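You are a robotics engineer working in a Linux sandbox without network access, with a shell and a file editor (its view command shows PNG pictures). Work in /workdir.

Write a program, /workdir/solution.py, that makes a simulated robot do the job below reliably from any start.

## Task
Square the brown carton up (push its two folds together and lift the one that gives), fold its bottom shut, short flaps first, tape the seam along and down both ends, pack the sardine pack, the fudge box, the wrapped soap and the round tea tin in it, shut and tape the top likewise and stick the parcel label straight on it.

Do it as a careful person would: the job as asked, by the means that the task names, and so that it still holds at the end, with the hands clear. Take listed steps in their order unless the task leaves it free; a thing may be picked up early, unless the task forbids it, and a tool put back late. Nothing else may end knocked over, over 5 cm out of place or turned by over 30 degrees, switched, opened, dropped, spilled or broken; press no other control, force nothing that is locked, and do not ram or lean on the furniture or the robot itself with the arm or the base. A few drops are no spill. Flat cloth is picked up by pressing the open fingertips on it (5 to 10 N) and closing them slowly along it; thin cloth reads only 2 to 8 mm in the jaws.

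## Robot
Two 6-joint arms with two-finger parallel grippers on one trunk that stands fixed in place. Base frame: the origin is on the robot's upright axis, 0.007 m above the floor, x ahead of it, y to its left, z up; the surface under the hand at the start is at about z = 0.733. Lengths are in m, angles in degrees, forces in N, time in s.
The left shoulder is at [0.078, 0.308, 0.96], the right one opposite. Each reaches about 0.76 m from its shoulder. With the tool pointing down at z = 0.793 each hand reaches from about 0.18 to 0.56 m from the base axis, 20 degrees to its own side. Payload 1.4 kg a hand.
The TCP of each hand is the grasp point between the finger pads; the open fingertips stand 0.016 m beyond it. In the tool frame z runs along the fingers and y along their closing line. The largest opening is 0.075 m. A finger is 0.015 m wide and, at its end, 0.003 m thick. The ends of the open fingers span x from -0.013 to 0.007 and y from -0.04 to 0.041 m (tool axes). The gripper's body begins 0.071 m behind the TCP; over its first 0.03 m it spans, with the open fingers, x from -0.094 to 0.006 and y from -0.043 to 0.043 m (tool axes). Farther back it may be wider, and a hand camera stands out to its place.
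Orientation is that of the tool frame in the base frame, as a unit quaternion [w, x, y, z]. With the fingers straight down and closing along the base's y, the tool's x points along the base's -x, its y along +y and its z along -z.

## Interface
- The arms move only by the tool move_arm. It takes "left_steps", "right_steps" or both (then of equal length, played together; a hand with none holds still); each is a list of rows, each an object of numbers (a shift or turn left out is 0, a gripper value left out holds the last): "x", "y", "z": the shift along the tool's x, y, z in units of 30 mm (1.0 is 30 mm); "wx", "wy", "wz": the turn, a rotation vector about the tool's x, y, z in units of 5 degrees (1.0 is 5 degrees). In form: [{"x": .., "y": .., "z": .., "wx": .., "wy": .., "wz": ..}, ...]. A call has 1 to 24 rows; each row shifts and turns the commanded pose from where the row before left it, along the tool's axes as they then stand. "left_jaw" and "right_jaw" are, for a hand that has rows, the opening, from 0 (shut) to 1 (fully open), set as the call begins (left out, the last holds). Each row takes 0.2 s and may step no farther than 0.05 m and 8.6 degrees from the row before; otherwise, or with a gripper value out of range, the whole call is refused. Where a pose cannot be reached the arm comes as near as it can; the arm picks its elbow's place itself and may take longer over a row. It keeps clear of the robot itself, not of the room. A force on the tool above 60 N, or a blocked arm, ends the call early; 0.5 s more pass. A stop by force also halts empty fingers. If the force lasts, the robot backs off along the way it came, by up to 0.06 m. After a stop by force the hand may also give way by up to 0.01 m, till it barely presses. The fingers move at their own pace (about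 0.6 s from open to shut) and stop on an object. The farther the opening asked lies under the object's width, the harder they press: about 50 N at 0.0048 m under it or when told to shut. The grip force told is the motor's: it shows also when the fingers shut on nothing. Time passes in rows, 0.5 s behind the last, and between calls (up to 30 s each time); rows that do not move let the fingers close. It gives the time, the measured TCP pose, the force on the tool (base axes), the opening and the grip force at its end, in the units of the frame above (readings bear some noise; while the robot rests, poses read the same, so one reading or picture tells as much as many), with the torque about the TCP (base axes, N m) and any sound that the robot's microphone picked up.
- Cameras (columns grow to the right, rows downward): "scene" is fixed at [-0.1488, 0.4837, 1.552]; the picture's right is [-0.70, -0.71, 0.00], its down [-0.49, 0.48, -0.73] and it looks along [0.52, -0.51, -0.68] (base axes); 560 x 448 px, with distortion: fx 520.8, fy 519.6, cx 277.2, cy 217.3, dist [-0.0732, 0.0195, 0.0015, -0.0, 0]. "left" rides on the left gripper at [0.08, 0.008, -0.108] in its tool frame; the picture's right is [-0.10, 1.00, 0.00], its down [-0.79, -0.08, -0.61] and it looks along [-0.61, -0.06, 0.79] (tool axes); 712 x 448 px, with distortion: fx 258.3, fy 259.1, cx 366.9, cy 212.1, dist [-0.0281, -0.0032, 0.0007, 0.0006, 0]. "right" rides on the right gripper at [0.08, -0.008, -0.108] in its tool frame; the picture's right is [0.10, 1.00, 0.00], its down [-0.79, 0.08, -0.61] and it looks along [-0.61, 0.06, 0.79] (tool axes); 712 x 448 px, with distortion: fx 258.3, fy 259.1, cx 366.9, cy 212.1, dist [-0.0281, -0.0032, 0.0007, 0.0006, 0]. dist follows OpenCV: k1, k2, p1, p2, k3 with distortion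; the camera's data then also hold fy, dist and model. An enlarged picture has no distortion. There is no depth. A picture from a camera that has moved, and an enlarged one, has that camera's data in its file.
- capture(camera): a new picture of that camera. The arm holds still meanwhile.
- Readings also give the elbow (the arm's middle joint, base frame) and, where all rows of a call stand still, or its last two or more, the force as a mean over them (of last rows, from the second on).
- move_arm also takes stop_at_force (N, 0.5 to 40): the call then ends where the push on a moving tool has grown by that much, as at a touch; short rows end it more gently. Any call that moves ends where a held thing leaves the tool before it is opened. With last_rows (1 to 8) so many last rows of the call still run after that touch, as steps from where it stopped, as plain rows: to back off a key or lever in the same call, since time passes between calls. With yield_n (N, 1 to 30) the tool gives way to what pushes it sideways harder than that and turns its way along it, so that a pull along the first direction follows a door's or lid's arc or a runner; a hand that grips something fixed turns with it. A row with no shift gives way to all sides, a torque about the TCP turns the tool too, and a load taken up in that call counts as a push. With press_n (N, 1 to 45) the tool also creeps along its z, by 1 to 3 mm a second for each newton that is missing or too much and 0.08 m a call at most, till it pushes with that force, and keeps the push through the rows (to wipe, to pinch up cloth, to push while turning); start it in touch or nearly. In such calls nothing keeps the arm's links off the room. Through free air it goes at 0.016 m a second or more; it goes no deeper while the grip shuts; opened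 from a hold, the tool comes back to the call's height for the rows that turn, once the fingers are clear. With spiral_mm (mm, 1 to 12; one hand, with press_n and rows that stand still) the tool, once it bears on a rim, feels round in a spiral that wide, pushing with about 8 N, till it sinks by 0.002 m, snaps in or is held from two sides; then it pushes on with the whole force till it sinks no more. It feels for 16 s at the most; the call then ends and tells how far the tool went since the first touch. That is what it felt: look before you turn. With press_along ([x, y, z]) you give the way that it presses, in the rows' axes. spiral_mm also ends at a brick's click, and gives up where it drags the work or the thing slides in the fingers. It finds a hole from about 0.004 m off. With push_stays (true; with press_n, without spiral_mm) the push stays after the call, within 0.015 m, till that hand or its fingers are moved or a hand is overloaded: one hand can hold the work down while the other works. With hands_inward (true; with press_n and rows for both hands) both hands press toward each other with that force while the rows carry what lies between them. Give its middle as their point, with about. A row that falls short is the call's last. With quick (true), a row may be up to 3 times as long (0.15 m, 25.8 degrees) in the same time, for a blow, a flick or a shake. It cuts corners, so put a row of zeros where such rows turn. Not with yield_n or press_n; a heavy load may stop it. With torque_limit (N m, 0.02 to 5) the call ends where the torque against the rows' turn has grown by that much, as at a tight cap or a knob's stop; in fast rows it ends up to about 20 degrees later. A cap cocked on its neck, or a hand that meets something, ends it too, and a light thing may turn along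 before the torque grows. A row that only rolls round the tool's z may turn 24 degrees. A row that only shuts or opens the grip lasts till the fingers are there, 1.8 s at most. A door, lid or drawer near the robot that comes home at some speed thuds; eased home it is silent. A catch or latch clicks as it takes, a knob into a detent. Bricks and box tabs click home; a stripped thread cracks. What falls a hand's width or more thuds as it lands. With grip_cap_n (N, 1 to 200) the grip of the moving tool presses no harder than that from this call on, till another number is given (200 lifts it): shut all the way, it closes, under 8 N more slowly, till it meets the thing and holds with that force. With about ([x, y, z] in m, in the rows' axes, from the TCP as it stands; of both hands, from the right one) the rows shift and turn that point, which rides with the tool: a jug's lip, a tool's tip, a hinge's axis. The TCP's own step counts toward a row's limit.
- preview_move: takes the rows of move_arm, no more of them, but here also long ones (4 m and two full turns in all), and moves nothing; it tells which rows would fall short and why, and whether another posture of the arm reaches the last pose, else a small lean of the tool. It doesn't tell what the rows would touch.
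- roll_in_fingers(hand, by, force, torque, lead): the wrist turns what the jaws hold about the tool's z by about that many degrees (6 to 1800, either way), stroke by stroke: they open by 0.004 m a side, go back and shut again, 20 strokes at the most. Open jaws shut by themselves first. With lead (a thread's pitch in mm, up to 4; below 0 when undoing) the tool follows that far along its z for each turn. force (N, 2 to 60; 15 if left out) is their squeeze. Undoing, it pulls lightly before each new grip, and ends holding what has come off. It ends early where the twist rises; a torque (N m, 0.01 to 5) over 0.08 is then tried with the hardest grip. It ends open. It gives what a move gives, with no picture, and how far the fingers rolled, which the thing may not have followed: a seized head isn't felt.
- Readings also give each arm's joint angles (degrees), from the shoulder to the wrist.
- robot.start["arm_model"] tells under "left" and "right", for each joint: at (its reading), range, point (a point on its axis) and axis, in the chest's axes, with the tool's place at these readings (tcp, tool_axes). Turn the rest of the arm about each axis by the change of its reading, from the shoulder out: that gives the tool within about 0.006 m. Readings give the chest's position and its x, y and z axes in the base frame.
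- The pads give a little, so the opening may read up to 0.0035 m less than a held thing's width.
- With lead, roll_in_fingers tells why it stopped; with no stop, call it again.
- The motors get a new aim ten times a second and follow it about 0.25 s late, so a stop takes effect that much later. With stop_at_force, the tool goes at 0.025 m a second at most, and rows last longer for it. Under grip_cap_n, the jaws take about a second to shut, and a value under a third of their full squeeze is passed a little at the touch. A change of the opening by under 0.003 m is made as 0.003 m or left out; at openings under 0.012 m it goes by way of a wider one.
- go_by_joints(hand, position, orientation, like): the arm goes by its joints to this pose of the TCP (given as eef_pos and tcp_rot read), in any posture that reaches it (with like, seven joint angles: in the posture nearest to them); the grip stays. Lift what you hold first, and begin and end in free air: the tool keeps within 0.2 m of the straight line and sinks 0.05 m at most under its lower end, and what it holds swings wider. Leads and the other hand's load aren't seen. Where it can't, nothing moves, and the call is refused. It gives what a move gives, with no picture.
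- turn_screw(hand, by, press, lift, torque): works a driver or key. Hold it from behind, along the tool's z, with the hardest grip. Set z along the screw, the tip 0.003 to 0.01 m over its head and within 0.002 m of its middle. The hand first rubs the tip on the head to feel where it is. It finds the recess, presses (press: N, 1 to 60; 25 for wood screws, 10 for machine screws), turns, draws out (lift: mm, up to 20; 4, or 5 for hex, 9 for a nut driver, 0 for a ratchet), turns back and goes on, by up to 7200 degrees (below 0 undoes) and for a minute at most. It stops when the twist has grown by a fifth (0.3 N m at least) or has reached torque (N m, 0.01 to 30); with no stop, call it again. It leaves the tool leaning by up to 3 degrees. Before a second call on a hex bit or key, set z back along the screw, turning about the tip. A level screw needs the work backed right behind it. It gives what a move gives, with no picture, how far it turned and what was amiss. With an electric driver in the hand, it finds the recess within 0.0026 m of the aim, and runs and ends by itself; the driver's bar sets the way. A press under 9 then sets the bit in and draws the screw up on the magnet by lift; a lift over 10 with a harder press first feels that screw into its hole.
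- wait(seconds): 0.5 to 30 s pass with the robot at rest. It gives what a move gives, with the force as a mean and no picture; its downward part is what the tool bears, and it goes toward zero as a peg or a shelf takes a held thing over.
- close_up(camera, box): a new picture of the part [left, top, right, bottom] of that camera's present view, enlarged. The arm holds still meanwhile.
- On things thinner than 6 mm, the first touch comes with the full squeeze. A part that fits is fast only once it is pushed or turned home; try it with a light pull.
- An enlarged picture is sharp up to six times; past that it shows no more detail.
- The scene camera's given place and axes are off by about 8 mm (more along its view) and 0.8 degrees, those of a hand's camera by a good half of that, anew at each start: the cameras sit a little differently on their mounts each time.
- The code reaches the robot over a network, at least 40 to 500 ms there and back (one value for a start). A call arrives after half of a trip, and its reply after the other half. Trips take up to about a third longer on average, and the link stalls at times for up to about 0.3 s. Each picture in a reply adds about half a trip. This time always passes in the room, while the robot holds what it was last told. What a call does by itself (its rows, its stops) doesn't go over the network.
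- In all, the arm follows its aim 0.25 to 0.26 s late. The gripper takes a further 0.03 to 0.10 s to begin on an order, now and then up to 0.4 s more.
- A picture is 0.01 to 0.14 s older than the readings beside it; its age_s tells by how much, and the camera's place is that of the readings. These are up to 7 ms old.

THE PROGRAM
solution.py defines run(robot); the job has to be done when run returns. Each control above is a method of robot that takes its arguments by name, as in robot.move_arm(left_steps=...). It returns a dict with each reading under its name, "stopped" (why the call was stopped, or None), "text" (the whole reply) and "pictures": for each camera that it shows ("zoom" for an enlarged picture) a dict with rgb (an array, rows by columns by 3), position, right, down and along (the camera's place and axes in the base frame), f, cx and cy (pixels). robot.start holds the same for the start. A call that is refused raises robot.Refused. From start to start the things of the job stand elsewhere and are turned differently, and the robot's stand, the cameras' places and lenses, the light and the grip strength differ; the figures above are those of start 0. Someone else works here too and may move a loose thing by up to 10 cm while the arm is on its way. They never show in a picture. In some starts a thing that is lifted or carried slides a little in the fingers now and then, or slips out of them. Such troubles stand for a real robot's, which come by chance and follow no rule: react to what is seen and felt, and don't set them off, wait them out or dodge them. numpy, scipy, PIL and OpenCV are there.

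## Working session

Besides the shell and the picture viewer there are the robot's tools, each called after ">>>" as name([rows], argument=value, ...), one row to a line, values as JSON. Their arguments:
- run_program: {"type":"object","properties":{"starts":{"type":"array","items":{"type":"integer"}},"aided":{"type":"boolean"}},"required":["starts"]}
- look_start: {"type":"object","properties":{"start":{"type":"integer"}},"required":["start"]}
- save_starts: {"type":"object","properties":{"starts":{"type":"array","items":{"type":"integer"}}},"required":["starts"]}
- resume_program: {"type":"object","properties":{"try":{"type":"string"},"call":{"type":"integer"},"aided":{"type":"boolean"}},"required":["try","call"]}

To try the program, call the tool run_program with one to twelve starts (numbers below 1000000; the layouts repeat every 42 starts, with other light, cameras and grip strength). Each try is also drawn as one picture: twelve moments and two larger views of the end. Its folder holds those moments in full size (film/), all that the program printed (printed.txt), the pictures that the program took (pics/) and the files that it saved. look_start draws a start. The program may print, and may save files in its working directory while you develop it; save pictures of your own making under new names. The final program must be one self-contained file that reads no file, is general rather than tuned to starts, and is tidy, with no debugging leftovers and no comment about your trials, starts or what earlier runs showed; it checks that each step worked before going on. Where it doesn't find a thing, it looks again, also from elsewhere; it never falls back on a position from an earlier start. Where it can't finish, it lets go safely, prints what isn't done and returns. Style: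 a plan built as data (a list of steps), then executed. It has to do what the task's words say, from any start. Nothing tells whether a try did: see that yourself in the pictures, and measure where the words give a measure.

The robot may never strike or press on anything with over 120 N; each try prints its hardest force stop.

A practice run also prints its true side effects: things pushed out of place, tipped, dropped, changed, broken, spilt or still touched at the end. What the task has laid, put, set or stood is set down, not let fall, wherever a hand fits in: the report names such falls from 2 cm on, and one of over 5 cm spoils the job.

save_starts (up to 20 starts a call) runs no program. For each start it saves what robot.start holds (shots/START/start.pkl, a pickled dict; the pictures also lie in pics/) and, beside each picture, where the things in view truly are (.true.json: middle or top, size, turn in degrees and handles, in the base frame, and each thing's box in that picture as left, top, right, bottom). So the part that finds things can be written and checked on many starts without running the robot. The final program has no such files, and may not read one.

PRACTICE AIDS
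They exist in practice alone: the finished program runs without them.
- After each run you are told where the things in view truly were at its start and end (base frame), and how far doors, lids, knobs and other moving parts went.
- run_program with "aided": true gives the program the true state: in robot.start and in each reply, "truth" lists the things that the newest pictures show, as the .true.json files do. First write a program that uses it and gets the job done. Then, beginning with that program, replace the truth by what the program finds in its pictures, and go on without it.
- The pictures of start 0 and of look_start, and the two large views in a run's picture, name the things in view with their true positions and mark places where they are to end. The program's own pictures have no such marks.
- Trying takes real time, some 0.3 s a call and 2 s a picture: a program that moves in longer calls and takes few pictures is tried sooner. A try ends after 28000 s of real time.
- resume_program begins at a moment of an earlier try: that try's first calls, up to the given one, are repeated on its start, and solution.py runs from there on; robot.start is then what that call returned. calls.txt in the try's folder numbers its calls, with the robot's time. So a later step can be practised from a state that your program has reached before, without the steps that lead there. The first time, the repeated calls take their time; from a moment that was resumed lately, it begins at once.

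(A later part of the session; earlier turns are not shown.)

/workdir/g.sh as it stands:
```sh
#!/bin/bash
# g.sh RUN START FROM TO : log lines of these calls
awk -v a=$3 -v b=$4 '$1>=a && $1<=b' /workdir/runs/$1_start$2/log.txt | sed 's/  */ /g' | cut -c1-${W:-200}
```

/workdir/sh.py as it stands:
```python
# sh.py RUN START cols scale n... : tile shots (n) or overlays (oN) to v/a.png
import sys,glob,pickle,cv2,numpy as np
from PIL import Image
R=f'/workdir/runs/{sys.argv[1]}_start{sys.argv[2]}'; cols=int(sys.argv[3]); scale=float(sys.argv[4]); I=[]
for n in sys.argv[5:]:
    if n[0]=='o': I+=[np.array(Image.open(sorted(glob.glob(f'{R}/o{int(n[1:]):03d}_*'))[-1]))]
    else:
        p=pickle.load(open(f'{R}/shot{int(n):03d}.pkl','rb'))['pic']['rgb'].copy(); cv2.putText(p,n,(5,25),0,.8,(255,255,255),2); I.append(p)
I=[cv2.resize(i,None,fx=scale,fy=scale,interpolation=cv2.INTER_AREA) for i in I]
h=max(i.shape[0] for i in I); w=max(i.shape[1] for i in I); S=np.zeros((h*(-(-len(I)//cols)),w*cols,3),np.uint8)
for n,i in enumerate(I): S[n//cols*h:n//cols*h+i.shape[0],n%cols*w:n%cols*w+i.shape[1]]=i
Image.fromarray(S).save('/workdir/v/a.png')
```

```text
truly, at the start (base frame, m): brown carton middle [0.408, -0.089, 0.749], turned -79.0 degrees; sardine pack middle [0.274, 0.285, 0.762], turned -163.0 degrees; brown carton inside top [0.364, -0.097, 0.836], turned -79.0 degrees; fudge box middle [0.275, 0.154, 0.766], turned 172.0 degrees; wrapped soap middle [0.399, 0.206, 0.76], turned -60.0 degrees; round tea tin middle [0.358, 0.077, 0.767], turned 110.0 degrees; parcel label middle [0.502, 0.267, 0.822], turned -97.0 degrees; brown carton left bottom flap middle [0.313, -0.071, 0.756], turned to 0.0 degrees (shut 90.0, open 0.0); brown carton front bottom flap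 middle [0.316, -0.107, 0.749], turned to 0.0 degrees (shut 90.0, open 0.0); brown carton left wall middle [0.401, -0.055, 0.756], turned to 2.0 degrees (shut 90.0, open 0.0); brown carton back bottom flap middle [0.348, -0.273, 0.759], turned to 0.0 degrees (shut 90.0, open 0.0); brown carton back wall middle [0.44, -0.256, 0.759], turned to 178.0 degrees (shut 90.0, open 0.0); brown carton right bottom flap middle [0.358, -0.307, 0.752], turned to -0.0 degrees (shut 90.0, open 0.0); brown carton left top flap middle [0.49, -0.038, 0.756], turned to 0.0 degrees (shut 90.0, open 0.0); brown carton front top flap middle [0.5, -0.072, 0.749], turned to 0.0 degrees (shut 90.0, open 0.0); brown carton right wall middle [0.446, -0.291, 0.752], turned to 2.0 degrees (shut 90.0, open 0.0)
truly, at the end (base frame, m): brown carton middle [0.384, -0.027, 0.772], turned -85.0 degrees; sardine pack middle [0.274, 0.285, 0.762], turned -163.0 degrees; brown carton inside top [0.341, -0.048, 0.857], turned -85.0 degrees; fudge box middle [0.275, 0.154, 0.766], turned 172.0 degrees; wrapped soap middle [0.399, 0.206, 0.76], turned -60.0 degrees; parcel label middle [0.502, 0.267, 0.822], turned -97.0 degrees; brown carton left wall middle [0.38, 0.012, 0.831], turned to 33.8 degrees (shut 90.0, open 0.0); brown carton left top flap middle [0.469, 0.021, 0.831], turned to 0.1 degrees (shut 90.0, open 0.0); brown carton back bottom flap middle [0.305, -0.193, 0.842], turned to 0.0 degrees (shut 90.0, open 0.0); brown carton left bottom flap middle [0.29, 0.004, 0.831], turned to 0.1 degrees (shut 90.0, open 0.0); label feeder middle [0.528, 0.263, 0.785], turned -97.0 degrees; brown carton back wall middle [0.399, -0.184, 0.842], turned to 146.2 degrees (shut 90.0, open 0.0); brown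 carton right bottom flap middle [0.313, -0.232, 0.782], turned to -0.0 degrees (shut 90.0, open 0.0); brown carton front top flap middle [0.477, -0.019, 0.772], turned to 0.1 degrees (shut 90.0, open 0.0); brown carton front bottom flap middle [0.29, -0.037, 0.773], turned to 0.9 degrees (shut 90.0, open 0.0); brown carton right wall middle [0.402, -0.224, 0.782], turned to 33.8 degrees (shut 90.0, open 0.0)
truly, parts that move: brown carton left bottom flap turns from 90 (shut) to 0 (open) degrees: 0 at the start, 0 to 0.1 on the way, 0.1 at the end; brown carton front bottom flap turns from 90 (shut) to 0 (open) degrees: 0 at the start, 0 to 0.9 on the way, 0.9 at the end; brown carton left wall turns from 90 (shut) to 0 (open) degrees: 2 at the start, 2 to 101.7 on the way, 33.8 at the end; brown carton back bottom flap turns from 90 (shut) to 0 (open) degrees: 0 at the start, 0 to 0 on the way, 0 at the end; brown carton back wall turns from 90 (shut) to 0 (open) degrees: 178 at the start, 78.3 to 178 on the way, 146.2 at the end; brown carton right bottom flap turns from 90 (shut) to 0 (open) degrees: -0 at the start, -0 to -0 on the way, -0 at the end; brown carton left top flap turns from 90 (shut) to 0 (open) degrees: 0 at the start, 0 to 0.1 on the way, 0.1 at the end; brown carton front top flap turns from 90 (shut) to 0 (open) degrees: 0 at the start, 0 to 0.1 on the way, 0.1 at the end
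Could not open the carton and stand it up: the carton is not as it should be.
Could not open the carton and stand it up: the walls did not stay upright.
Could not open the carton and stand it up: the walls did not stay upright.
Could not open the carton and stand it up: the walls did not stay upright.
Could not open the carton and stand it up: the walls did not stay upright.
Could not open the carton and stand it up: the walls did not stay upright.

start 58: the program ran to its end; ended at 2064 s after 1468 calls; force stops 0; side effects: none; picture: runs/130_start58/film.png
truly, at the start (base frame, m): brown carton middle [0.51, -0.19, 0.737], turned -122.0 degrees; sardine pack middle [0.457, 0.212, 0.749], turned 99.0 degrees; brown carton inside top [0.472, -0.166, 0.823], turned -122.0 degrees; fudge box middle [0.393, 0.086, 0.754], turned 1.0 degrees; wrapped soap middle [0.565, 0.269, 0.749], turned -67.0 degrees; round tea tin middle [0.524, 0.028, 0.754], turned 166.0 degrees; parcel label middle [0.653, 0.109, 0.81], turned -82.0 degrees; brown carton back bottom flap middle [0.341, -0.285, 0.746], turned to 0.0 degrees (shut 90.0, open 0.0); brown carton back wall middle [0.42, -0.334, 0.746], turned to 178.0 degrees (shut 90.0, open 0.0); brown carton front bottom flap middle [0.43, -0.14, 0.737], turned to 0.0 degrees (shut 90.0, open 0.0); brown carton left bottom flap middle [0.451, -0.113, 0.744], turned to 0.0 degrees (shut 90.0, open 0.0); brown carton left wall middle [0.528, -0.16, 0.744], turned to 2.0 degrees (shut 90.0, open 0.0); brown carton back top flap middle [0.5, -0.383, 0.746], turned to 0.0 degrees (shut 90.0, open 0.0); brown carton front top flap middle [0.589, -0.239, 0.737], turned to 0.0 degrees (shut 90.0, open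 0.0); brown carton left top flap middle [0.605, -0.207, 0.744], turned to 0.0 degrees (shut 90.0, open 0.0); carton leaflet middle [0.803, -0.3, 0.868], turned -104.0 degrees
truly, at the end (base frame, m): brown carton middle [0.489, -0.146, 0.787], turned -49.0 degrees; parcel label middle [0.423, -0.211, 0.84], turned -139.0 degrees; brown carton back top flap middle [0.39, -0.231, 0.838], turned to 90.2 degrees (shut 90.0, open 0.0); brown carton back wall middle [0.357, -0.259, 0.787], turned to 89.8 degrees (shut 90.0, open 0.0); brown carton right top flap middle [0.475, -0.262, 0.834], turned to 90.0 degrees (shut 90.0, open 0.0); brown carton left wall middle [0.344, -0.111, 0.787], turned to 90.2 degrees (shut 90.0, open 0.0); brown carton left top flap middle [0.372, -0.143, 0.834], turned to 90.0 degrees (shut 90.0, open 0.0); brown carton right wall middle [0.503, -0.295, 0.787], turned to 90.2 degrees (shut 90.0, open 0.0); brown carton front top flap middle [0.457, -0.174, 0.838], turned to 90.2 degrees (shut 90.0, open 0.0); blue tape gun middle [0.425, -0.645, 0.764], turned 10.0 degrees; label feeder middle [0.679, 0.113, 0.772], turned -82.0 degrees
truly, parts that move: brown carton back bottom flap turns from 90 (shut) to 0 (open) degrees: 0 at the start, -9.3 to 90.3 on the way, 90 at the end; brown carton back wall turns from 90 (shut) to 0 (open) degrees: 178 at the start, 45 to 178 on the way, 89.8 at the end; brown carton front bottom flap turns from 90 (shut) to 0 (open) degrees: 0 at the start, 0 to 90.3 on the way, 90 at the end; brown carton left bottom flap turns from 90 (shut) to 0 (open) degrees: 0 at the start, 0 to 140.6 on the way, 89.7 at the end; brown carton left wall turns from 90 (shut) to 0 (open) degrees: 2 at the start, 2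 to 135 on the way, 90.2 at the end; brown carton back top flap turns from 90 (shut) to 0 (open) degrees: 0 at the start, 0 to 90.3 on the way, 90.2 at the end; brown carton front top flap turns from 90 (shut) to 0 (open) degrees: 0 at the start, -2.1 to 90.3 on the way, 90.2 at the end; brown carton left top flap turns from 90 (shut) to 0 (open) degrees: 0 at the start, -1.4 to 113.3 on the way, 90 at the end

start 59: the program ran to its end; ended at 1460 s after 1043 calls; force stops 0; side effects: gift tea was dropped, not set down; round tea tin was let fall 17 cm into its place; picture: runs/130_start59/film.png
truly, at the start (base frame, m): brown carton middle [0.374, -0.282, 0.748], turned -93.0 degrees; sardine pack middle [0.284, 0.11, 0.761], turned 50.0 degrees; brown carton inside top [0.329, -0.279, 0.835], turned -93.0 degrees; fudge box middle [0.351, 0.004, 0.765], turned 3.0 degrees; wrapped soap middle [0.3, 0.233, 0.76], turned -102.0 degrees; round tea tin middle [0.386, 0.088, 0.767], turned 100.0 degrees; parcel label middle [0.51, 0.041, 0.822], turned -92.0 degrees; brown carton left bottom flap middle [0.286, -0.242, 0.755], turned to 0.0 degrees (shut 90.0, open 0.0); brown carton left wall middle [0.376, -0.246, 0.755], turned to 2.0 degrees (shut 90.0, open 0.0); brown carton front bottom flap middle [0.28, -0.276, 0.748], turned to 0.0 degrees (shut 90.0, open 0.0); brown carton left top flap middle [0.466, -0.251, 0.755], turned to 0.0 degrees (shut 90.0, open 0.0); brown carton front top flap middle [0.468, -0.287, 0.748], turned to 0.0 degrees (shut 90.0, open 0.0); brown carton back bottom flap middle [0.271, -0.446, 0.758], turned to 0.0 degrees (shut 90.0, open 0.0); brown carton back wall middle [0.365, -0.451, 0.758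], turned to 178.0 degrees (shut 90.0, open 0.0); brown carton right bottom flap middle [0.273, -0.481, 0.751], turned to -0.0 degrees (shut 90.0, open 0.0); brown carton right wall middle [0.363, -0.486, 0.751], turned to 2.0 degrees (shut 90.0, open 0.0)
truly, at the end (base frame, m): brown carton middle [0.502, -0.148, 0.799], turned -60.0 degrees; sardine pack middle [0.484, -0.216, 0.768], turned -59.0 degrees; fudge box middle [0.442, -0.115, 0.772], turned 117.0 degrees; wrapped soap middle [0.438, -0.238, 0.78], turned 121.0 degrees; round tea tin middle [0.372, -0.045, 0.767], turned -100.0 degrees; parcel label middle [0.51, 0.041, 0.822], turned -92.0 degrees; brown carton back top flap middle [0.352, -0.234, 0.893], turned to 0.8 degrees (shut 90.0, open 0.0); brown carton left top flap middle [0.365, -0.085, 0.889], turned to -1.5 degrees (shut 90.0, open 0.0); brown carton right top flap middle [0.487, -0.297, 0.889], turned to -0.1 degrees (shut 90.0, open 0.0); brown carton back wall middle [0.351, -0.234, 0.799], turned to 90.0 degrees (shut 90.0, open 0.0); label feeder middle [0.536, 0.04, 0.784], turned -92.0 degrees; brown carton front top flap middle [0.502, -0.147, 0.893], turned to -1.2 degrees (shut 90.0, open 0.0); brown carton right wall middle [0.487, -0.297, 0.799], turned to 90.0 degrees (shut 90.0, open 0.0); brown carton left wall middle [0.366, -0.086, 0.799], turned to 90.0 degrees (shut 90.0, open 0.0); brown carton back bottom flap middle [0.388, -0.213, 0.748], turned to 90.1 degrees (shut 90.0, open 0.0); brown carton right bottom flap middle [0.466, -0.259, 0.752], turned to 89.8 degrees (shut 90.0, open 0.0)
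truly, parts that move: brown carton left bottom flap turns from 90 (shut) to 0 (open) degrees: 0 at the start, 0 to 137 on the way, 89.8 at the end; brown carton left wall turns from 90 (shut) to 0 (open) degrees: 2 at the start, 2 to 135 on the way, 90 at the end; brown carton front bottom flap turns from 90 (shut) to 0 (open) degrees: 0 at the start, -0.2 to 90.3 on the way, 90.1 at the end; brown carton left top flap turns from 90 (shut) to 0 (open) degrees: 0 at the start, -1.7 to 1.1 on the way, -1.5 at the end; brown carton front top flap turns from 90 (shut) to 0 (open) degrees: 0 at the start, -3 to 1.6 on the way, -1.2 at the end; brown carton back bottom flap turns from 90 (shut) to 0 (open) degrees: 0 at the start, -16.4 to 90.3 on the way, 90.1 at the end; brown carton back wall turns from 90 (shut) to 0 (open) degrees: 178 at the start, 45 to 178 on the way, 90 at the end; brown carton right bottom flap turns from 90 (shut) to 0 (open) degrees: -0 at the start, -1 to 132.8 on the way, 89.8 at the end
Could not pack the tea tin: stopped in row 7 (right hand): the held thing left the tool; the commanded pose is now the measured one.
Could not pack the tea tin: the tea tin is nowhere in sight.
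Could not pack the tea tin: the tea tin is nowhere in sight.
Could not pack the tea tin: the tea tin is nowhere in sight.
Could not pack the tea tin: the tea tin is nowhere in sight.
Could not pack the tea tin: the tea tin is nowhere in sight.

start 70: the program ran to its end; ended at 1982 s after 1320 calls; force stops 0; side effects: none; picture: runs/130_start70/film.png
truly, at the start (base frame, m): brown carton middle [0.37, -0.117, 0.75], turned -66.0 degrees; sardine pack middle [0.442, 0.264, 0.761], turned -2.0 degrees; brown carton inside top [0.329, -0.135, 0.837], turned -66.0 degrees; fudge box middle [0.362, 0.079, 0.767], turned 158.0 degrees; wrapped soap middle [0.319, 0.182, 0.763], turned -133.0 degrees; round tea tin middle [0.516, 0.069, 0.767], turned 9.0 degrees; parcel label middle [0.598, 0.038, 0.823], turned -90.0 degrees; brown carton front bottom flap middle [0.284, -0.155, 0.75], turned to 0.0 degrees (shut 90.0, open 0.0); brown carton left bottom flap middle [0.273, -0.121, 0.757], turned to 0.0 degrees (shut 90.0, open 0.0); brown carton back bottom flap middle [0.353, -0.31, 0.76], turned to 0.0 degrees (shut 90.0, open 0.0); brown carton left wall middle [0.356, -0.085, 0.757], turned to 2.0 degrees (shut 90.0, open 0.0); brown carton back wall middle [0.438, -0.272, 0.76], turned to 178.0 degrees (shut 90.0, open 0.0); brown carton front top flap middle [0.456, -0.079, 0.75], turned to 0.0 degrees (shut 90.0, open 0.0); brown carton left top flap middle [0.438, -0.048, 0.757], turned to 0.0 degrees (shut 90.0, open 0.0); brown carton back top flap middle [0.524, -0.234, 0.76], turned to 0.0 degrees (shut 90.0, open 0.0); label feeder middle [0.624, 0.038, 0.786], turned -90.0 degrees
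truly, at the end (base frame, m): brown carton middle [0.477, -0.148, 0.801], turned -51.0 degrees; parcel label middle [0.414, -0.216, 0.853], turned -141.0 degrees; brown carton back top flap middle [0.378, -0.232, 0.851], turned to 90.2 degrees (shut 90.0, open 0.0); brown carton right top flap middle [0.46, -0.265, 0.847], turned to 89.9 degrees (shut 90.0, open 0.0); brown carton back wall middle [0.344, -0.26, 0.801], turned to 90.9 degrees (shut 90.0, open 0.0); brown carton right wall middle [0.488, -0.298, 0.801], turned to 89.1 degrees (shut 90.0, open 0.0); brown carton front top flap middle [0.444, -0.175, 0.851], turned to 90.2 degrees (shut 90.0, open 0.0); brown carton left top flap middle [0.361, -0.143, 0.847], turned to 89.9 degrees (shut 90.0, open 0.0); brown carton left wall middle [0.333, -0.11, 0.801], turned to 89.1 degrees (shut 90.0, open 0.0); blue tape gun middle [0.432, -0.594, 0.777], turned 15.0 degrees; label feeder middle [0.624, 0.038, 0.786], turned -90.0 degrees; carton leaflet middle [0.776, -0.346, 0.881], turned -102.0 degrees
truly, parts that move: brown carton front bottom flap turns from 90 (shut) to 0 (open) degrees: 0 at the start, -0.5 to 90.3 on the way, 90 at the end; brown carton left bottom flap turns from 90 (shut) to 0 (open) degrees: 0 at the start, -0.8 to 139.7 on the way, 89.7 at the end; brown carton back bottom flap turns from 90 (shut) to 0 (open) degrees: 0 at the start, -16.2 to 90.3 on the way, 90 at the end; brown carton left wall turns from 90 (shut) to 0 (open) degrees: 2 at the start, 2 to 135 on the way, 89.1 at the end; brown carton back wall turns from 90 (shut) to 0 (open) degrees: 178 at the start, 45 to 178 on the way, 90.9 at the end; brown carton front top flap turns from 90 (shut) to 0 (open) degrees: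 0 at the start, -0.5 to 90.3 on the way, 90.2 at the end; brown carton left top flap turns from 90 (shut) to 0 (open) degrees: 0 at the start, -1.2 to 115.9 on the way, 89.9 at the end; brown carton back top flap turns from 90 (shut) to 0 (open) degrees: 0 at the start, -0.4 to 90.3 on the way, 90.2 at the end

start 72: the program ran to its end; ended at 1285 s after 695 calls; force stops 0; side effects: none; picture: runs/130_start72/film.png
truly, at the start (base frame, m): brown carton middle [0.431, -0.29, 0.74], turned -65.0 degrees; sardine pack middle [0.324, 0.159, 0.751], turned -149.0 degrees; brown carton inside top [0.391, -0.309, 0.826], turned -65.0 degrees; fudge box middle [0.336, 0.007, 0.756], turned 173.0 degrees; wrapped soap middle [0.293, -0.071, 0.751], turned 92.0 degrees; round tea tin middle [0.487, -0.075, 0.759], turned -37.0 degrees; parcel label middle [0.573, 0.041, 0.813], turned -87.0 degrees; brown carton left bottom flap middle [0.335, -0.296, 0.747], turned to 0.0 degrees (shut 90.0, open 0.0); brown carton front bottom flap middle [0.346, -0.33, 0.74], turned to 0.0 degrees (shut 90.0, open 0.0); brown carton left wall middle [0.416, -0.258, 0.747], turned to 2.0 degrees (shut 90.0, open 0.0); brown carton left top flap middle [0.498, -0.22, 0.747], turned to 0.0 degrees (shut 90.0, open 0.0); brown carton front top flap middle [0.516, -0.25, 0.74], turned to 0.0 degrees (shut 90.0, open 0.0); label feeder middle [0.599, 0.042, 0.775], turned -87.0 degrees; brown carton back bottom flap middle [0.419, -0.483, 0.749], turned to 0.0 degrees (shut 90.0, open 0.0); brown carton back wall middle [0.504, -0.443, 0.749], turned to 178.0 degrees (shut 90.0, open 0.0); brown carton right bottom flap middle [0.437, -0.514, 0.743], turned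 to -0.0 degrees (shut 90.0, open 0.0)
truly, at the end (base frame, m): brown carton middle [0.332, -0.269, 0.874], turned -56.0 degrees; sardine pack middle [0.324, 0.159, 0.751], turned -149.0 degrees; fudge box middle [0.323, 0.023, 0.756], turned 180.0 degrees; wrapped soap middle [0.421, 0.096, 0.751], turned -136.0 degrees; round tea tin middle [0.502, 0.146, 0.759], turned -17.0 degrees; parcel label middle [0.573, 0.041, 0.813], turned -87.0 degrees; brown carton front bottom flap middle [0.354, -0.254, 0.959], turned to 37.6 degrees (shut 90.0, open 0.0); brown carton right bottom flap middle [0.449, -0.287, 0.923], turned to 88.0 degrees (shut 90.0, open 0.0); brown carton right wall middle [0.472, -0.323, 0.874], turned to 89.3 degrees (shut 90.0, open 0.0); brown carton front top flap middle [0.333, -0.268, 0.781], turned to 1.4 degrees (shut 90.0, open 0.0); brown carton left bottom flap middle [0.36, -0.156, 0.923], turned to 87.0 degrees (shut 90.0, open 0.0); brown carton back bottom flap middle [0.449, -0.193, 0.951], turned to 52.8 degrees (shut 90.0, open 0.0); brown carton left wall middle [0.337, -0.12, 0.874], turned to 89.3 degrees (shut 90.0, open 0.0); brown carton right top flap middle [0.472, -0.323, 0.784], turned to -0.1 degrees (shut 90.0, open 0.0); brown carton back wall middle [0.477, -0.174, 0.874], turned to 90.7 degrees (shut 90.0, open 0.0); brown carton left top flap middle [0.337, -0.12, 0.784], turned to 0.4 degrees (shut 90.0, open 0.0)
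truly, parts that move: brown carton left bottom flap turns from 90 (shut) to 0 (open) degrees: 0 at the start, 0 to 137.7 on the way, 87 at the end; brown carton front bottom flap turns from 90 (shut) to 0 (open) degrees: 0 at the start, -2.9 to 71.1 on the way, 37.6 at the end; brown carton left wall turns from 90 (shut) to 0 (open) degrees: 2 at the start, 2 to 135 on the way, 89.3 at the end; brown carton left top flap turns from 90 (shut) to 0 (open) degrees: 0 at the start, 0 to 0.5 on the way, 0.4 at the end; brown carton front top flap turns from 90 (shut) to 0 (open) degrees: 0 at the start, 0 to 2.8 on the way, 1.4 at the end; brown carton back bottom flap turns from 90 (shut) to 0 (open) degrees: 0 at the start, -9.1 to 90.3 on the way, 52.8 at the end; brown carton back wall turns from 90 (shut) to 0 (open) degrees: 178 at the start, 45 to 178 on the way, 90.7 at the end; brown carton right bottom flap turns from 90 (shut) to 0 (open) degrees: -0 at the start, -1.7 to 133.4 on the way, 88 at the end
Could not fold the long bottom flaps: the right hand lacks reach or room.
Could not fold the long bottom flaps: the right hand lacks reach or room.
Could not fold the long bottom flaps: the right hand lacks reach or room.
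Could not fold the long bottom flaps: the right arm cannot go that way.
Could not fold the long bottom flaps: the carton was moved.
Could not fold the long bottom flaps: the carton was moved.

start 151: the program ran to its end; ended at 2644 s after 1856 calls; force stops 0; side effects: none; picture: runs/130_start151/film.png
truly, at the start (base frame, m): brown carton middle [0.534, -0.347, 0.737], turned -94.0 degrees; sardine pack middle [0.37, 0.06, 0.75], turned 55.0 degrees; brown carton inside top [0.489, -0.344, 0.824], turned -94.0 degrees; fudge box middle [0.4, -0.096, 0.755], turned 102.0 degrees; wrapped soap middle [0.509, 0.004, 0.749], turned 175.0 degrees; round tea tin middle [0.513, -0.162, 0.754], turned -92.0 degrees; parcel label middle [0.621, -0.076, 0.81], turned -113.0 degrees; brown carton front bottom flap middle [0.44, -0.34, 0.737], turned to 0.0 degrees (shut 90.0, open 0.0); brown carton back bottom flap middle [0.428, -0.51, 0.747], turned to 0.0 degrees (shut 90.0, open 0.0); brown carton left bottom flap middle [0.446, -0.306, 0.744], turned to 0.0 degrees (shut 90.0, open 0.0); brown carton back wall middle [0.522, -0.516, 0.747], turned to 178.0 degrees (shut 90.0, open 0.0); brown carton left wall middle [0.536, -0.312, 0.744], turned to 2.0 degrees (shut 90.0, open 0.0); brown carton front top flap middle [0.627, -0.353, 0.737], turned to 0.0 degrees (shut 90.0, open 0.0); brown carton left top flap middle [0.626, -0.318, 0.744], turned to 0.0 degrees (shut 90.0, open 0.0); brown carton back top flap middle [0.615, -0.523, 0.747], turned to 0.0 degrees (shut 90.0, open 0.0)
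truly, at the end (base frame, m): brown carton middle [0.504, -0.144, 0.788], turned -52.0 degrees; parcel label middle [0.44, -0.205, 0.84], turned -142.0 degrees; brown carton back top flap middle [0.404, -0.227, 0.838], turned to 90.2 degrees (shut 90.0, open 0.0); brown carton back wall middle [0.37, -0.254, 0.788], turned to 91.2 degrees (shut 90.0, open 0.0); brown carton right top flap middle [0.485, -0.261, 0.835], turned to 89.9 degrees (shut 90.0, open 0.0); brown carton left top flap middle [0.389, -0.137, 0.835], turned to 89.9 degrees (shut 90.0, open 0.0); brown carton left wall middle [0.362, -0.103, 0.788], turned to 88.8 degrees (shut 90.0, open 0.0); brown carton front top flap middle [0.47, -0.171, 0.838], turned to 90.2 degrees (shut 90.0, open 0.0); brown carton right wall middle [0.512, -0.295, 0.788], turned to 88.8 degrees (shut 90.0, open 0.0); label feeder middle [0.645, -0.086, 0.773], turned -113.0 degrees
truly, parts that move: brown carton front bottom flap turns from 90 (shut) to 0 (open) degrees: 0 at the start, -3.2 to 90.3 on the way, 90 at the end; brown carton back bottom flap turns from 90 (shut) to 0 (open) degrees: 0 at the start, -7.2 to 90.3 on the way, 90 at the end; brown carton left bottom flap turns from 90 (shut) to 0 (open) degrees: 0 at the start, -3.1 to 149.3 on the way, 89.7 at the end; brown carton back wall turns from 90 (shut) to 0 (open) degrees: 178 at the start, 45 to 178 on the way, 91.2 at the end; brown carton left wall turns from 90 (shut) to 0 (open) degrees: 2 at the start, 2 to 135 on the way, 88.8 at the end; brown carton front top flap turns from 90 (shut) to 0 (open) degrees: 0 at the start, -1.3 to 90.3 on the way, 90.2 at the end; brown carton left top flap turns from 90 (shut) to 0 (open) degrees: 0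 at the start, -2.7 to 115.8 on the way, 89.9 at the end; brown carton back top flap turns from 90 (shut) to 0 (open) degrees: 0 at the start, -6.1 to 90.3 on the way, 90.2 at the end
Could not lay the flat carton handy: the jaws missed the fudge box.
Could not put the tape gun back: the right hand lacks reach or room.
Could not put the tape gun back: the jaws missed the tape gun.
Could not put the tape gun back: the jaws missed the tape gun.
Could not put the tape gun back: the jaws missed the tape gun.
```

```bash
cd /workdir; W=210 ./g.sh 130 56 45 215 | grep -v "strain\|seen sardine\|seen fudge\|seen wrapped" | head -70
```

```text
46 trim [3 6 3 -3 -10 -5 1 1 3 2 9 7 -1 1 -0 -1 -7 2 1 6 4 47 5 16 2 0 5 -9 1 1 1 -0 1 2 -12 1 -3 5 1 -2 6 20] table 749 chi [0 3 0 0 3 2 4 2 4 3 1 1 0 4 4 2 4 2 4 1 0 3] 22
46 seen feeder 0.77/0.77 761 [499 267 75] -7 ERR [-3 -0 2] 0.3 []
46 seen tape gun 0.60/0.60 1517 [684 -484 28] 13 ERR [5 3 1] 0.8 []
46 seen tea tin 0.50/0.64 486 [358 78 21] 64 ERR [-0 1 4] -0 [-0.08]
46 STEP 1 calibrate | sim 78 wall 144 cpu 26
49 clear fold 0.756 0.559
49 STEP 2 clear_fold | sim 78 wall 163 cpu 27
52 opening spot [0.43 -0.24 80] False
52 STEP 3 lay_handy | sim 78 wall 177 cpu 29
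58 seen carton 0.85/0.85 390 [407 -90 89] yaw 101 roll 90 pitch 0 c 2 top [0 -0 3 1] bot [-0 1 1 1] ERR [-1 -1 3] 0.1 [0 0 -0 3 1 -0 1 1 1]
58 folds ((l 0.8) (r 0.8))
65 seen carton 0.77/0.77 200 [407 -89 90] yaw 101 roll 90 pitch 0 c 2 top [-0 -0 4 1] bot [1 -0 2 1] ERR [-1 -0 3] 0.2 [-0 -0 -0 4 1 1 -0 2 1]
67 table felt (([4 -5 4] [1 -1 -3]) ([-0 2 2] [-0 0 -3]))
77 (2 11.9 403 (([102 -44 3] [1 -12 -3]) ([-296 24 4] [-1 10 0]))) TRUE [402 -101 87] yaw 96 roll 90 pitch 0 c 2 top [0 0 -0 0] bot [0 0 -0 0]
78 (3 17 402 (([101 -44 4] [1 -16 -3]) ([-292 26 27] [-1 15 -1]))) TRUE [401 -101 87] yaw 95 roll 90 pitch 0 c 10 top [0 0 -0 0] bot [0 0 -0 0]
79 (4 16.5 398 (([102 -44 3] [1 -16 -3]) ([-283 28 61] [-1 15 -4]))) TRUE [399 -101 87] yaw 95 roll 90 pitch 0 c 21 top [0 0 -0 0] bot [0 0 -0 0]
80 (5 12 388 (([104 -44 2] [1 -10 -3]) ([-266 28 96] [-1 10 -4]))) TRUE [399 -101 86] yaw 94 roll 90 pitch 0 c 34 top [0 0 -0 0] bot [0 0 -0 0]
81 (6 8 367 (([106 -44 0] [1 -6 -3]) ([-231 24 134] [-0 6 -4]))) TRUE [405 -98 87] yaw 93 roll 90 pitch 0 c 52 top [0 0 -0 0] bot [0 0 -0 0]
82 (7 5 339 (([107 -45 0] [0 -3 -3]) ([-190 19 159] [-1 4 -4]))) TRUE [405 -99 87] yaw 92 roll 90 pitch 0 c 69 top [0 0 -0 0] bot [0 0 -0 0]
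83 (8 1.97 291 (([107 -45 0] [0 -2 -2]) ([-145 26 142] [0 2 -2]))) TRUE [397 -98 88] yaw 89 roll 90 pitch 0 c 84 top [0 0 -0 0] bot [0 0 -0 0]
84 (9 1.5 260 (([107 -45 0] [0 -2 -2]) ([-114 30 131] [0 1 1]))) TRUE [392 -97 89] yaw 87 roll 89 pitch 0 c 96 top [0 0 -0 0] bot [0 0 -0 0]
93 seen carton 0.82/0.82 318 [402 -98 89] yaw 92 roll 90 pitch 0 c 39 top [-0 -0 2 1] bot [1 0 1 -2] ERR [0 0 2] 0.1 [0 -0 -0 2 1 1 0 1 -3]
93 astride ((l 0.2) (r 0.1))
99 seen carton 0.80/0.80 228 [403 -99 89] yaw 91 roll 90 pitch 0 c 39 top [1 1 1 1] bot [1 -1 1 -2] ERR [0 -1 2] -0.3 [0 1 1 1 1 1 -1 1 -3]
101 table felt (([1 -4 4] [0 -1 -3]))
104 call move_arm stopped in row 1 (right hand): the held thing left the tool; the commanded pose is now the measured one ()
108 (75 (([-0 -0 0] [-0 -1 -1]) ([1 1 2] [0 0 0]))) TRUE [400 -95 87] yaw 91 roll 89 pitch 0 c 74 top [0 0 -0 0] bot [0 0 -0 1]
110 (90 (([-1 -1 0] [-0 -0 -1]) ([0 5 1] [1 2 -2]))) TRUE [401 -96 88] yaw 92 roll 90 pitch 0 c 88 top [0 0 -0 0] bot [0 0 -0 1]
112 (103 (([-1 -1 0] [-0 -0 -1]) ([1 4 -0] [0 2 -2]))) TRUE [402 -97 88] yaw 92 roll 90 pitch 1 c 102 top [0 0 -0 0] bot [0 0 -0 1]
115 (95 (([-0 -1 0] [-0 -1 -2]) ([0 4 1] [-0 0 -1]))) TRUE [401 -96 87] yaw 92 roll 89 pitch 0 c 94 top [0 0 -0 0] bot [0 0 -0 1]
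120 seen carton 0.33/0.33 261 [380 18 90] yaw 96 roll 90 pitch 0 c 32 top [1 1 2 1] bot [-1 1 2 -1] ERR [-6 55 -18] 1.2 [-1 1 1 2 1 -1 1 2 -2]
124 seen carton 0.27/0.27 331 [465 -119 89] yaw 6 roll 91 pitch 1 c 52 top [2 1 0 1] bot [0 -3 3 -2] ERR [79 -82 -20] -89.4 [19 2 1 0 1 0 -3 3 -3]
128 seen carton 0.39/0.39 316 [391 -46 90] yaw 93 roll 91 pitch 0 c 32 top [1 4 1 2] bot [-3 0 2 -3] ERR [6 -9 -19] -2.7 [-2 1 4 1 2 -3 0 2 -4]
128 FAILED open_up the carton is not as it should be (open_up:384 raise_walls:287 watch:148)
131 at failure TRUE [386 -38 109] yaw 95 roll 90 pitch 12 c 34 top [0 0 -0 0] bot [0 0 -0 1]
143 seen carton 0.41/0.41 361 [388 -50 94] yaw 94 roll 89 pitch 3 c 37 top [-2 6 2 0] bot [-1 -2 1 -3] ERR [3 -12 -15] -1.5 [3 -2 6 2 0 -1 -2 1 -4]
148 seen carton 0.36/0.36 382 [380 26 95] yaw 94 roll 90 pitch 0 c 31 top [-1 -1 1 1] bot [0 -1 0 2] ERR [-5 64 -13] -1.2 [-3 -2 -1 1 1 0 -1 0 1]
153 seen carton 0.63/0.63 482 [388 -36 99] yaw 95 roll 90 pitch 8 c 33 top [-7 -2 1 1] bot [-0 -4 0 0] ERR [3 2 -10] -0.8 [-1 -7 -2 1 1 -0 -4 0 -1]
156 STEP 2 clear_fold | sim 243 wall 358 cpu 60
159 opening spot [0.43 -0.24 80] False
159 STEP 3 lay_handy | sim 243 wall 362 cpu 61
165 seen carton 0.83/0.83 498 [386 -36 104] yaw 95 roll 90 pitch 11 c 34 top [-3 -3 2 1] bot [-4 -3 1 1] ERR [1 1 -4] 0.1 [-0 -3 -3 2 1 -4 -3 1 0]
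165 astride ((l 0.8) (r 0.1))
171 seen carton 0.83/0.83 158 [386 -40 106] yaw 95 roll 90 pitch 12 c 35 top [-1 -1 3 1] bot [-3 -1 2 0] ERR [1 -2 -3] 0.2 [1 -1 -1 3 1 -4 -1 2 -0]
173 table felt (([4 -4 4] [0 -0 -2]))
179 (75 (([2 -0 1] [0 -0 -1]) ([11 1 16] [0 0 -0]))) TRUE [385 -38 109] yaw 95 roll 90 pitch 11 c 34 top [0 0 -0 0] bot [0 0 -0 1]
181 (90 (([1 -1 1] [0 -0 -1]) ([11 4 20] [0 0 -0]))) TRUE [385 -38 109] yaw 95 roll 90 pitch 11 c 34 top [0 0 -0 0] bot [0 0 -0 1]
183 (103 (([-2 -1 0] [-0 -0 -1]) ([12 6 18] [1 1 -2]))) TRUE [385 -38 109] yaw 95 roll 90 pitch 11 c 34 top [0 0 -0 0] bot [0 0 -0 1]
186 (95 (([1 0 1] [0 -0 -1]) ([16 7 26] [0 0 0]))) TRUE [385 -38 109] yaw 95 roll 90 pitch 11 c 34 top [0 0 -0 0] bot [0 0 -0 1]
191 seen carton 0.76/0.76 310 [385 -39 108] yaw 95 roll 90 pitch 12 c 35 top [-1 -2 3 2] bot [-3 -0 2 2] ERR [-0 -1 -1] 0.1 [1 -1 -2 3 2 -3 -0 2 1]
191 FAILED open_up the walls did not stay upright (open_up:384 raise_walls:288)
194 at failure TRUE [385 -38 109] yaw 95 roll 90 pitch 11 c 34 top [0 0 -0 0] bot [0 0 -0 1]
206 seen carton 0.81/0.81 468 [384 -39 111] yaw 96 roll 90 pitch 11 c 34 top [-0 -0 3 2] bot [-1 1 1 2] ERR [-1 -2 2] 0.3 [1 -0 -0 3 2 -1 1 1 1]
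209 STEP 2 clear_fold | sim 308 wall 413 cpu 67
212 opening spot [0.43 -0.24 80] False
212 STEP 3 lay_handy | sim 308 wall 418 cpu 68
```

```bash
cd /workdir; cat p/handler.py; grep -n "def hunt" -A32 p/survey.py
```

```text
from survey import *

# ---------------------------------------------------------------- keeping track of the things, picking and placing

FAIR, DOABLE = 3.0, 9.0
GUN_WEIGHT = 5.0


def ground(T, table):
    """The level frame on the table under a pose, with x along its heading."""
    return pose([*T[:2, 3], table], rot(Z, heading(T[:3, 0])))


def lying(carton):
    return bool(abs(carton.pose[2, 2]) < 0.7)


def resting(carton, table):
    """The carton, let down or raised till it touches the table."""
    return carton._replace(pose=pose((table - corners(shape("carton", carton))[:, 2].min()) * Z) @ carton.pose)


def astray(name, one, other):
    """How far a thing in one state sticks out of where it is in the other."""
    first, second = (shape(name, thing) for thing in (one, other))
    points = np.concatenate([corners([s]) if s.sides == 4 else apply(s.pose, np.r_[np.eye(3), -np.eye(3)] * s.half) for s in first])
    return np.min([distance(points, solid) for solid in second], 0).max()


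def cheapest_of(first_costs, plan, most=120):
    """Make plans in the order of their first costs for as long as that may pay. Gives the least sum of costs and its plan."""
    best = np.inf, None
    for n in np.argsort(first_costs)[:most]:
        if first_costs[n] + 0.5 < best[0]:
            cost, made = plan(n)
            best = cheapest([best, (first_costs[n] + cost, made)])
    return best


class Handler(Surveyor):
    """Keeps track of the things, which may be moved meanwhile, and of what the hands hold."""

    def __init__(self, robot):
        super().__init__(robot)
        self.shut, self.packed = set(), {}

    @property
    def carton(self):
        return self.things["carton"]

    def find_near(self, name, views):
        """The best sighting of a loose thing where it was, or else round about."""
        thing, blockers = self.things[name], self.blockers(name)
        seen = refit(name, views, thing, blockers, form=np.full(len(thing.form), 0.02))
        if seen.score < SURE:
            area = np.repeat(thing.pose[:2, 3], 2) + [-0.16, 0.16, -0.16, 0.16]
            ways = [way._replace(form=thing.form) for way in stances(name, self.table)]
            seen = max(seen, search(name, views, ways, area, blockers, lift=0.003, form=np.full(len(thing.form), 0.02)), key=lambda s: s.score + 0.08 * (s is seen))
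        return seen

    def review(self):
        """Look over the bench, and note which of the loose things have been moved."""
        names = (self.things.keys() & self.home.keys()) - {"carton", "leaflet", *self.packed}
        views = self.look() if names else []
        for name in names:
            seen = self.find_near(name, views)
            if seen.score > SURE and astray(name, seen.thing, self.things[name]) > 0.012:
                peek("seen", self, name, views, seen)  #D
                self.things[name] = seen.thing

    def hold(self, side, name, thing, grip):
        """From now on the thing, given in the tool's frame, rides with the hand."""
        self.things.pop(name, None)
        weight, middle = (GUN_WEIGHT, apply(thing.pose, GUN_MIDDLE)) if name == "tape gun" else (0.8 * (name in GOODS), TIP)
        self.load[side] = Load(balls_round(shape(name, thing), pose()), weight, middle, TIP, name, thing, grip)

    def check_held(self, side):
        """See that the hand still has its thing, and how that sits in the jaws by now."""
        load, hand = self.load[side], self.hand(side)
        if self.opening(side) < 0.012:
            raise Failed(f"the {load.name} slipped out of the jaws")

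        def slid(v, frame=hand):
            return load.thing._replace(pose=frame @ nudge(v) @ load.thing.pose)

        views = self.look(around=corners(shape(load.name, slid(np.zeros(6)))))
        result = fit(views, lambda v: shape(load.name, slid(v)), np.zeros(6), [0.006, 0.002, 0.006, 0.02, 0.15, 0.02], self.blockers(load.name), 0.006)
        peek("fit", load.name, views, result.eyes, shape(load.name, slid(result.values)), result.match)  #D
        log("   held", load.name, result.match, result.count, mm(result.values[:3]), np.degrees(result.values[3:]).round(), peek("held", load.name, slid(result.values)))  #D
        if result.match > 0.4:
            self.hold(side, load.name, slid(result.values, pose()), load.grip @ inv(nudge(result.values)))

    def unload(self, side):
        load = self.load[side]
        if load.name:
            self.things[load.name] = load.thing._replace(pose=self.hand(side) @ load.thing.pose)
        self.load[side] = Load()

    def release(self, side, opening):
        """Let go, and open wider if the thing has turned and is wedged in the jaws."""
        self.unload(side)
        self.ease(side)
        for wider in (0, 0.007, 0.014):
            self.grip(side, opening + wider)
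            log("   released", mm(self.opening(side)), self.reply[side + "_gripper_force"]) if wider or self.reply[side + "_gripper_force"] > 0.8 else None  #D
            if self.reply[side + "_gripper_force"] < 1.5:
                break

    def make_way(self, choice, solids=()):
        """Take the other hand away if it is near where this one is to go, or where these solids will be."""
        other, Q = OTHER[choice.side], self.arms[choice.side].inverse(choice.poses)[0]
        passed = np.vstack([self.arms[choice.side].balls(Q, HAND_ENDS)[0].reshape(-1, 3), *[corners([solid]) for solid in solids]])
        if self.nearness(other, self.joints(other), passed) < 0.2:
            self.lookout(other, choice.poses[-1][:3, 3], 0.5, 0.42, passed)

    def fit_carton(self, views, guess, play):
        """Fit the carton, and try other angles for each flap that doesn't show clearly where it should."""
        options = dict(blockers=self.blockers("carton"), lift=0.002, tilt=1.0)
        seen = refit("carton", views, guess, form=play, **options)
        for n, hinge in enumerate(HINGES[1:], 1):
            if play[n] > 5 and seen.fit.proof[3 + n] < 28 and seen.score > SEEN:
                others = [refit("carton", views, bent(seen.thing, {hinge: a}), shift=0.003, twist=1, form=np.where(np.arange(9) == n, 15, 2),
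                                spans=(20, 8, 4), **options) for a in range(0, 97, 24)]
                seen = max([seen] + others, key=lambda s: s.fit.proof.sum() + 7 * (s is seen))
        return seen

    def watch(self, *guesses, free=SIDES):
        """Look at the carton, and take the best fit from these guesses of its state. The free hands may move to see more."""
        guesses = guesses or [self.carton]
        middle = guesses[0].pose[:3, 3]
        plays = [0.2 if end in self.shut else 4 * 2 ** (up * guesses[0].pose[2, 2]) for end, up in ENDS.items()]
        play = np.r_[1 if self.shut else 8, np.repeat(plays, 4)]
        for attempt in range(3):
            for side in free if attempt else ():
                self.lookout(side, middle, 0.3 + 0.12 * attempt, 0.3 - 0.1 * attempt)
            views = self.look(around=None if attempt else middle + 1.2 * (corners(shape("carton", guesses[0])) - middle))
            found = [self.fit_carton(views, guess, play) for guess in guesses]
            for guess in guesses if max(seen.score for seen in found) < 0.55 else ():
                way = guess._replace(pose=inv(ground(guess.pose, 0)) @ guess.pose)
                yaws = heading(guess.pose[:3, 0]) + np.arange(-80, 81, 10)
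                for place in likely_places(views, shape("carton", way), np.repeat(middle[:2], 2) + [-0.2, 0.2, -0.2, 0.2], yaws, 3):
                    found.append(self.fit_carton(views, way._replace(pose=place @ way.pose), play))
            seen = max(found, key=lambda s: s.score + 0.03 * (s is found[0]))
            peek("seen", self, "carton", views, seen)  #D
            if seen.score > 0.5 - 0.05 * attempt:
                self.things["carton"] = seen.thing
                return seen.thing
        raise Failed("the carton is not as it should be")

    def find_carton(self):
        """Find the carton, on whichever face it has come to rest and however far it is open."""
        stiff = flap_angles(self.carton, SHORT, "bottom").min() > 60
        ways = grid([90], (0, 90, 180, 270)) if stiff else grid((2, 25, 50, 75, 100), (90, 180))
        guesses = [bent(self.carton, {"corner": corner})._replace(pose=ground(self.carton.pose, 0) @ turn(X, roll)) for corner, roll in ways]
        return self.watch(*[resting(guess, self.table) for guess in [self.carton] + guesses])

    def check_still(self, carton, within=0.012):
        """With the hands about to touch it: see that the carton is where it was."""
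        far, turned = gap(self.watch(carton, free=()).pose, carton.pose)
        if far > within or turned > 5:
            raise Failed("the carton was moved")

    def step_back(self, *sides):
        """Take hands to where they see the carton; first one that is far over on the other's side."""
        middle = self.carton.pose[:3, 3]
        for side in sorted(sides or SIDES, key=lambda side: min(-0.1, SIGN[side] * (self.point(side) - middle)[1])):
            self.lookout(side, middle)

    def crowding(self, places, solids, others, room, overhang):
        """What it costs to move solids by each of these poses: for nearness to the others and to the rim of the free table."""
        balls = balls_round(solids, pose())
        centres = carry(places, balls)
        near = np.min([(distance(centres, solid) - balls[:, 3]).min(-1) for solid in others], 0)
        outward = unit(np.roll(self.free, -1, 0) - self.free)[:, ::-1] * [1, -1]
        beyond = (centres[..., :2] @ outward.T - (outward * self.free).sum(1)).max((-1, -2))
        return 6 * np.maximum(0, 1 - near / room) ** 2 + 20 * (near < 0) + 5 * (near < room / 4) + (np.maximum(0, beyond) / overhang) ** 2

    def come_to(self, choices, openings=(0.0, 0.0), most=DOABLE):
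        """Take each hand through free air to the first pose of its choice, and settle it there."""
        for choice in choices:
            if choice.cost > most:
                raise Failed(f"the {choice.side} hand lacks reach or room")
        for choice, opening in zip(choices, openings):
            self.go(choice.side, choice.poses[0], opening)
        self.creep({choice.side: choice.poses[0] for choice in choices}, tries=2)
127:    def hunt(self, name, best=None):
128-        """Look for a thing from one place after another, all over the bench, for a better sighting than the best so far."""
129-        best = best or Sighting(self.things[name], 0, None, None)
130-        places = [(0.42, 0.1), (0.45, -0.6), (0.42, -0.25), (0.42, 0.35), (0.15, -0.75), (0.7, -0.1)]
131-        for x, y in [best.thing.pose[:2, 3]] + sorted(places, key=lambda place: np.linalg.norm(place - best.thing.pose[:2, 3])):
132-            side = SIDES[int(y < 0)]
133-            self.lookout(side, np.array([x, y, self.table]), 0.4, -1)
134-            views = self.look((side, "scene"))
135-            seen = search(name, views, stances(name, self.table), BENCH, self.blockers(name))
136-            peek("seen", self, name, views, seen)  #D
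137-            best = max(best, seen, key=lambda s: s.score)
138-            if best.score > SURE:
139-                break
140-        if best.score < SEEN:
141-            raise Failed(f"the {name} is nowhere in sight")
142-        return best.thing
```

```bash
cd /workdir; grep -E "^(10[0-9]|11[0-9]|12[01]) " runs/130_start56/read.txt;  python3 sh.py 130 56 3 0.9 112 115 118 119 120 124
```

```text
100 l [418 42 770] q [21 48 97 18 54 28] F [-7 2 3] w 0.0 42 r [404 -379 892] q [-28 34 88 69 45 -50] F [-8 6 0] w 45.8 0
101 l [420 45 759] q [21 50 97 17 55 27] F [2 0 9] w 0.0 42 r [404 -379 892] q [-28 34 88 69 45 -50] F [-7 6 0] w 45.8 0
102 l [422 33 761] q [22 50 96 16 54 29] F [-7 2 4] w 0.0 42 r [401 -342 859] q [-24 33 98 56 44 -43] F [6 -6 -2] w 45.8 0
103 l [422 32 762] q [22 50 96 16 54 29] F [2 0 0] w 0.0 42 r [406 -343 866] q [-24 32 98 56 44 -44] F [7 -4 -1] w 45.8 0
104 l [421 34 760] q [22 50 96 16 54 29] F [0 1 1] w 0.0 42 r [401 -339 872] q [-24 32 98 57 43 -42] F [0 -2 0] w 28.8 3
105 l [421 33 761] q [22 50 96 16 54 29] F [5 2 2] w 0.0 42 r [402 -339 871] q [-24 32 98 57 43 -42] F [1 -2 3] w 29.0 4
106 l [421 33 761] q [22 50 96 16 54 29] F [6 2 1] w 0.0 42 r [400 -299 905] q [-18 23 102 55 43 -34] F [6 -6 1] w 29.4 7
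107 l [421 33 761] q [22 50 96 16 54 29] F [6 0 0] w 0.0 42 r [403 -258 920] q [-11 19 104 50 44 -25] F [7 -5 1] w 38.6 2
109 l [421 34 760] q [22 50 96 15 54 29] F [6 -1 -2] w 0.0 42 r [404 -219 925] q [-5 16 108 43 45 -16] F [8 -4 2] w 45.6 0
111 l [421 34 760] q [22 50 96 15 54 29] F [1 1 0] w 0.0 42 r [403 -181 921] q [1 14 112 34 46 -7] F [8 -3 1] w 53.8 1
113 l [421 34 760] q [22 50 96 15 54 29] F [0 1 0] w 0.0 42 r [404 -181 920] q [1 14 112 34 46 -7] F [8 -3 1] w 53.8 1
114 l [421 34 760] q [22 50 96 16 54 29] F [0 2 0] w 0.0 42 r [404 -203 924] q [-2 14 110 39 46 -12] F [-8 2 0] w 48.7 0
116 l [414 65 803] q [18 43 98 26 53 24] F [-2 0 -5] w 0.0 42 r [403 -201 927] q [-2 15 109 40 45 -13] F [-5 1 1] w 48.9 2
117 l [336 168 1057] q [-8 -5 122 57 26 95] F [5 1 1] w 0.0 42 r [404 -204 925] q [-2 15 109 40 46 -13] F [-4 1 0] w 48.7 0
121 l [363 126 1016] q [1 8 117 46 28 83] F [-7 -1 0] w 0.0 42 r [404 -204 925] q [-2 15 109 40 46 -13] F [-5 2 0] w 48.7 0
```

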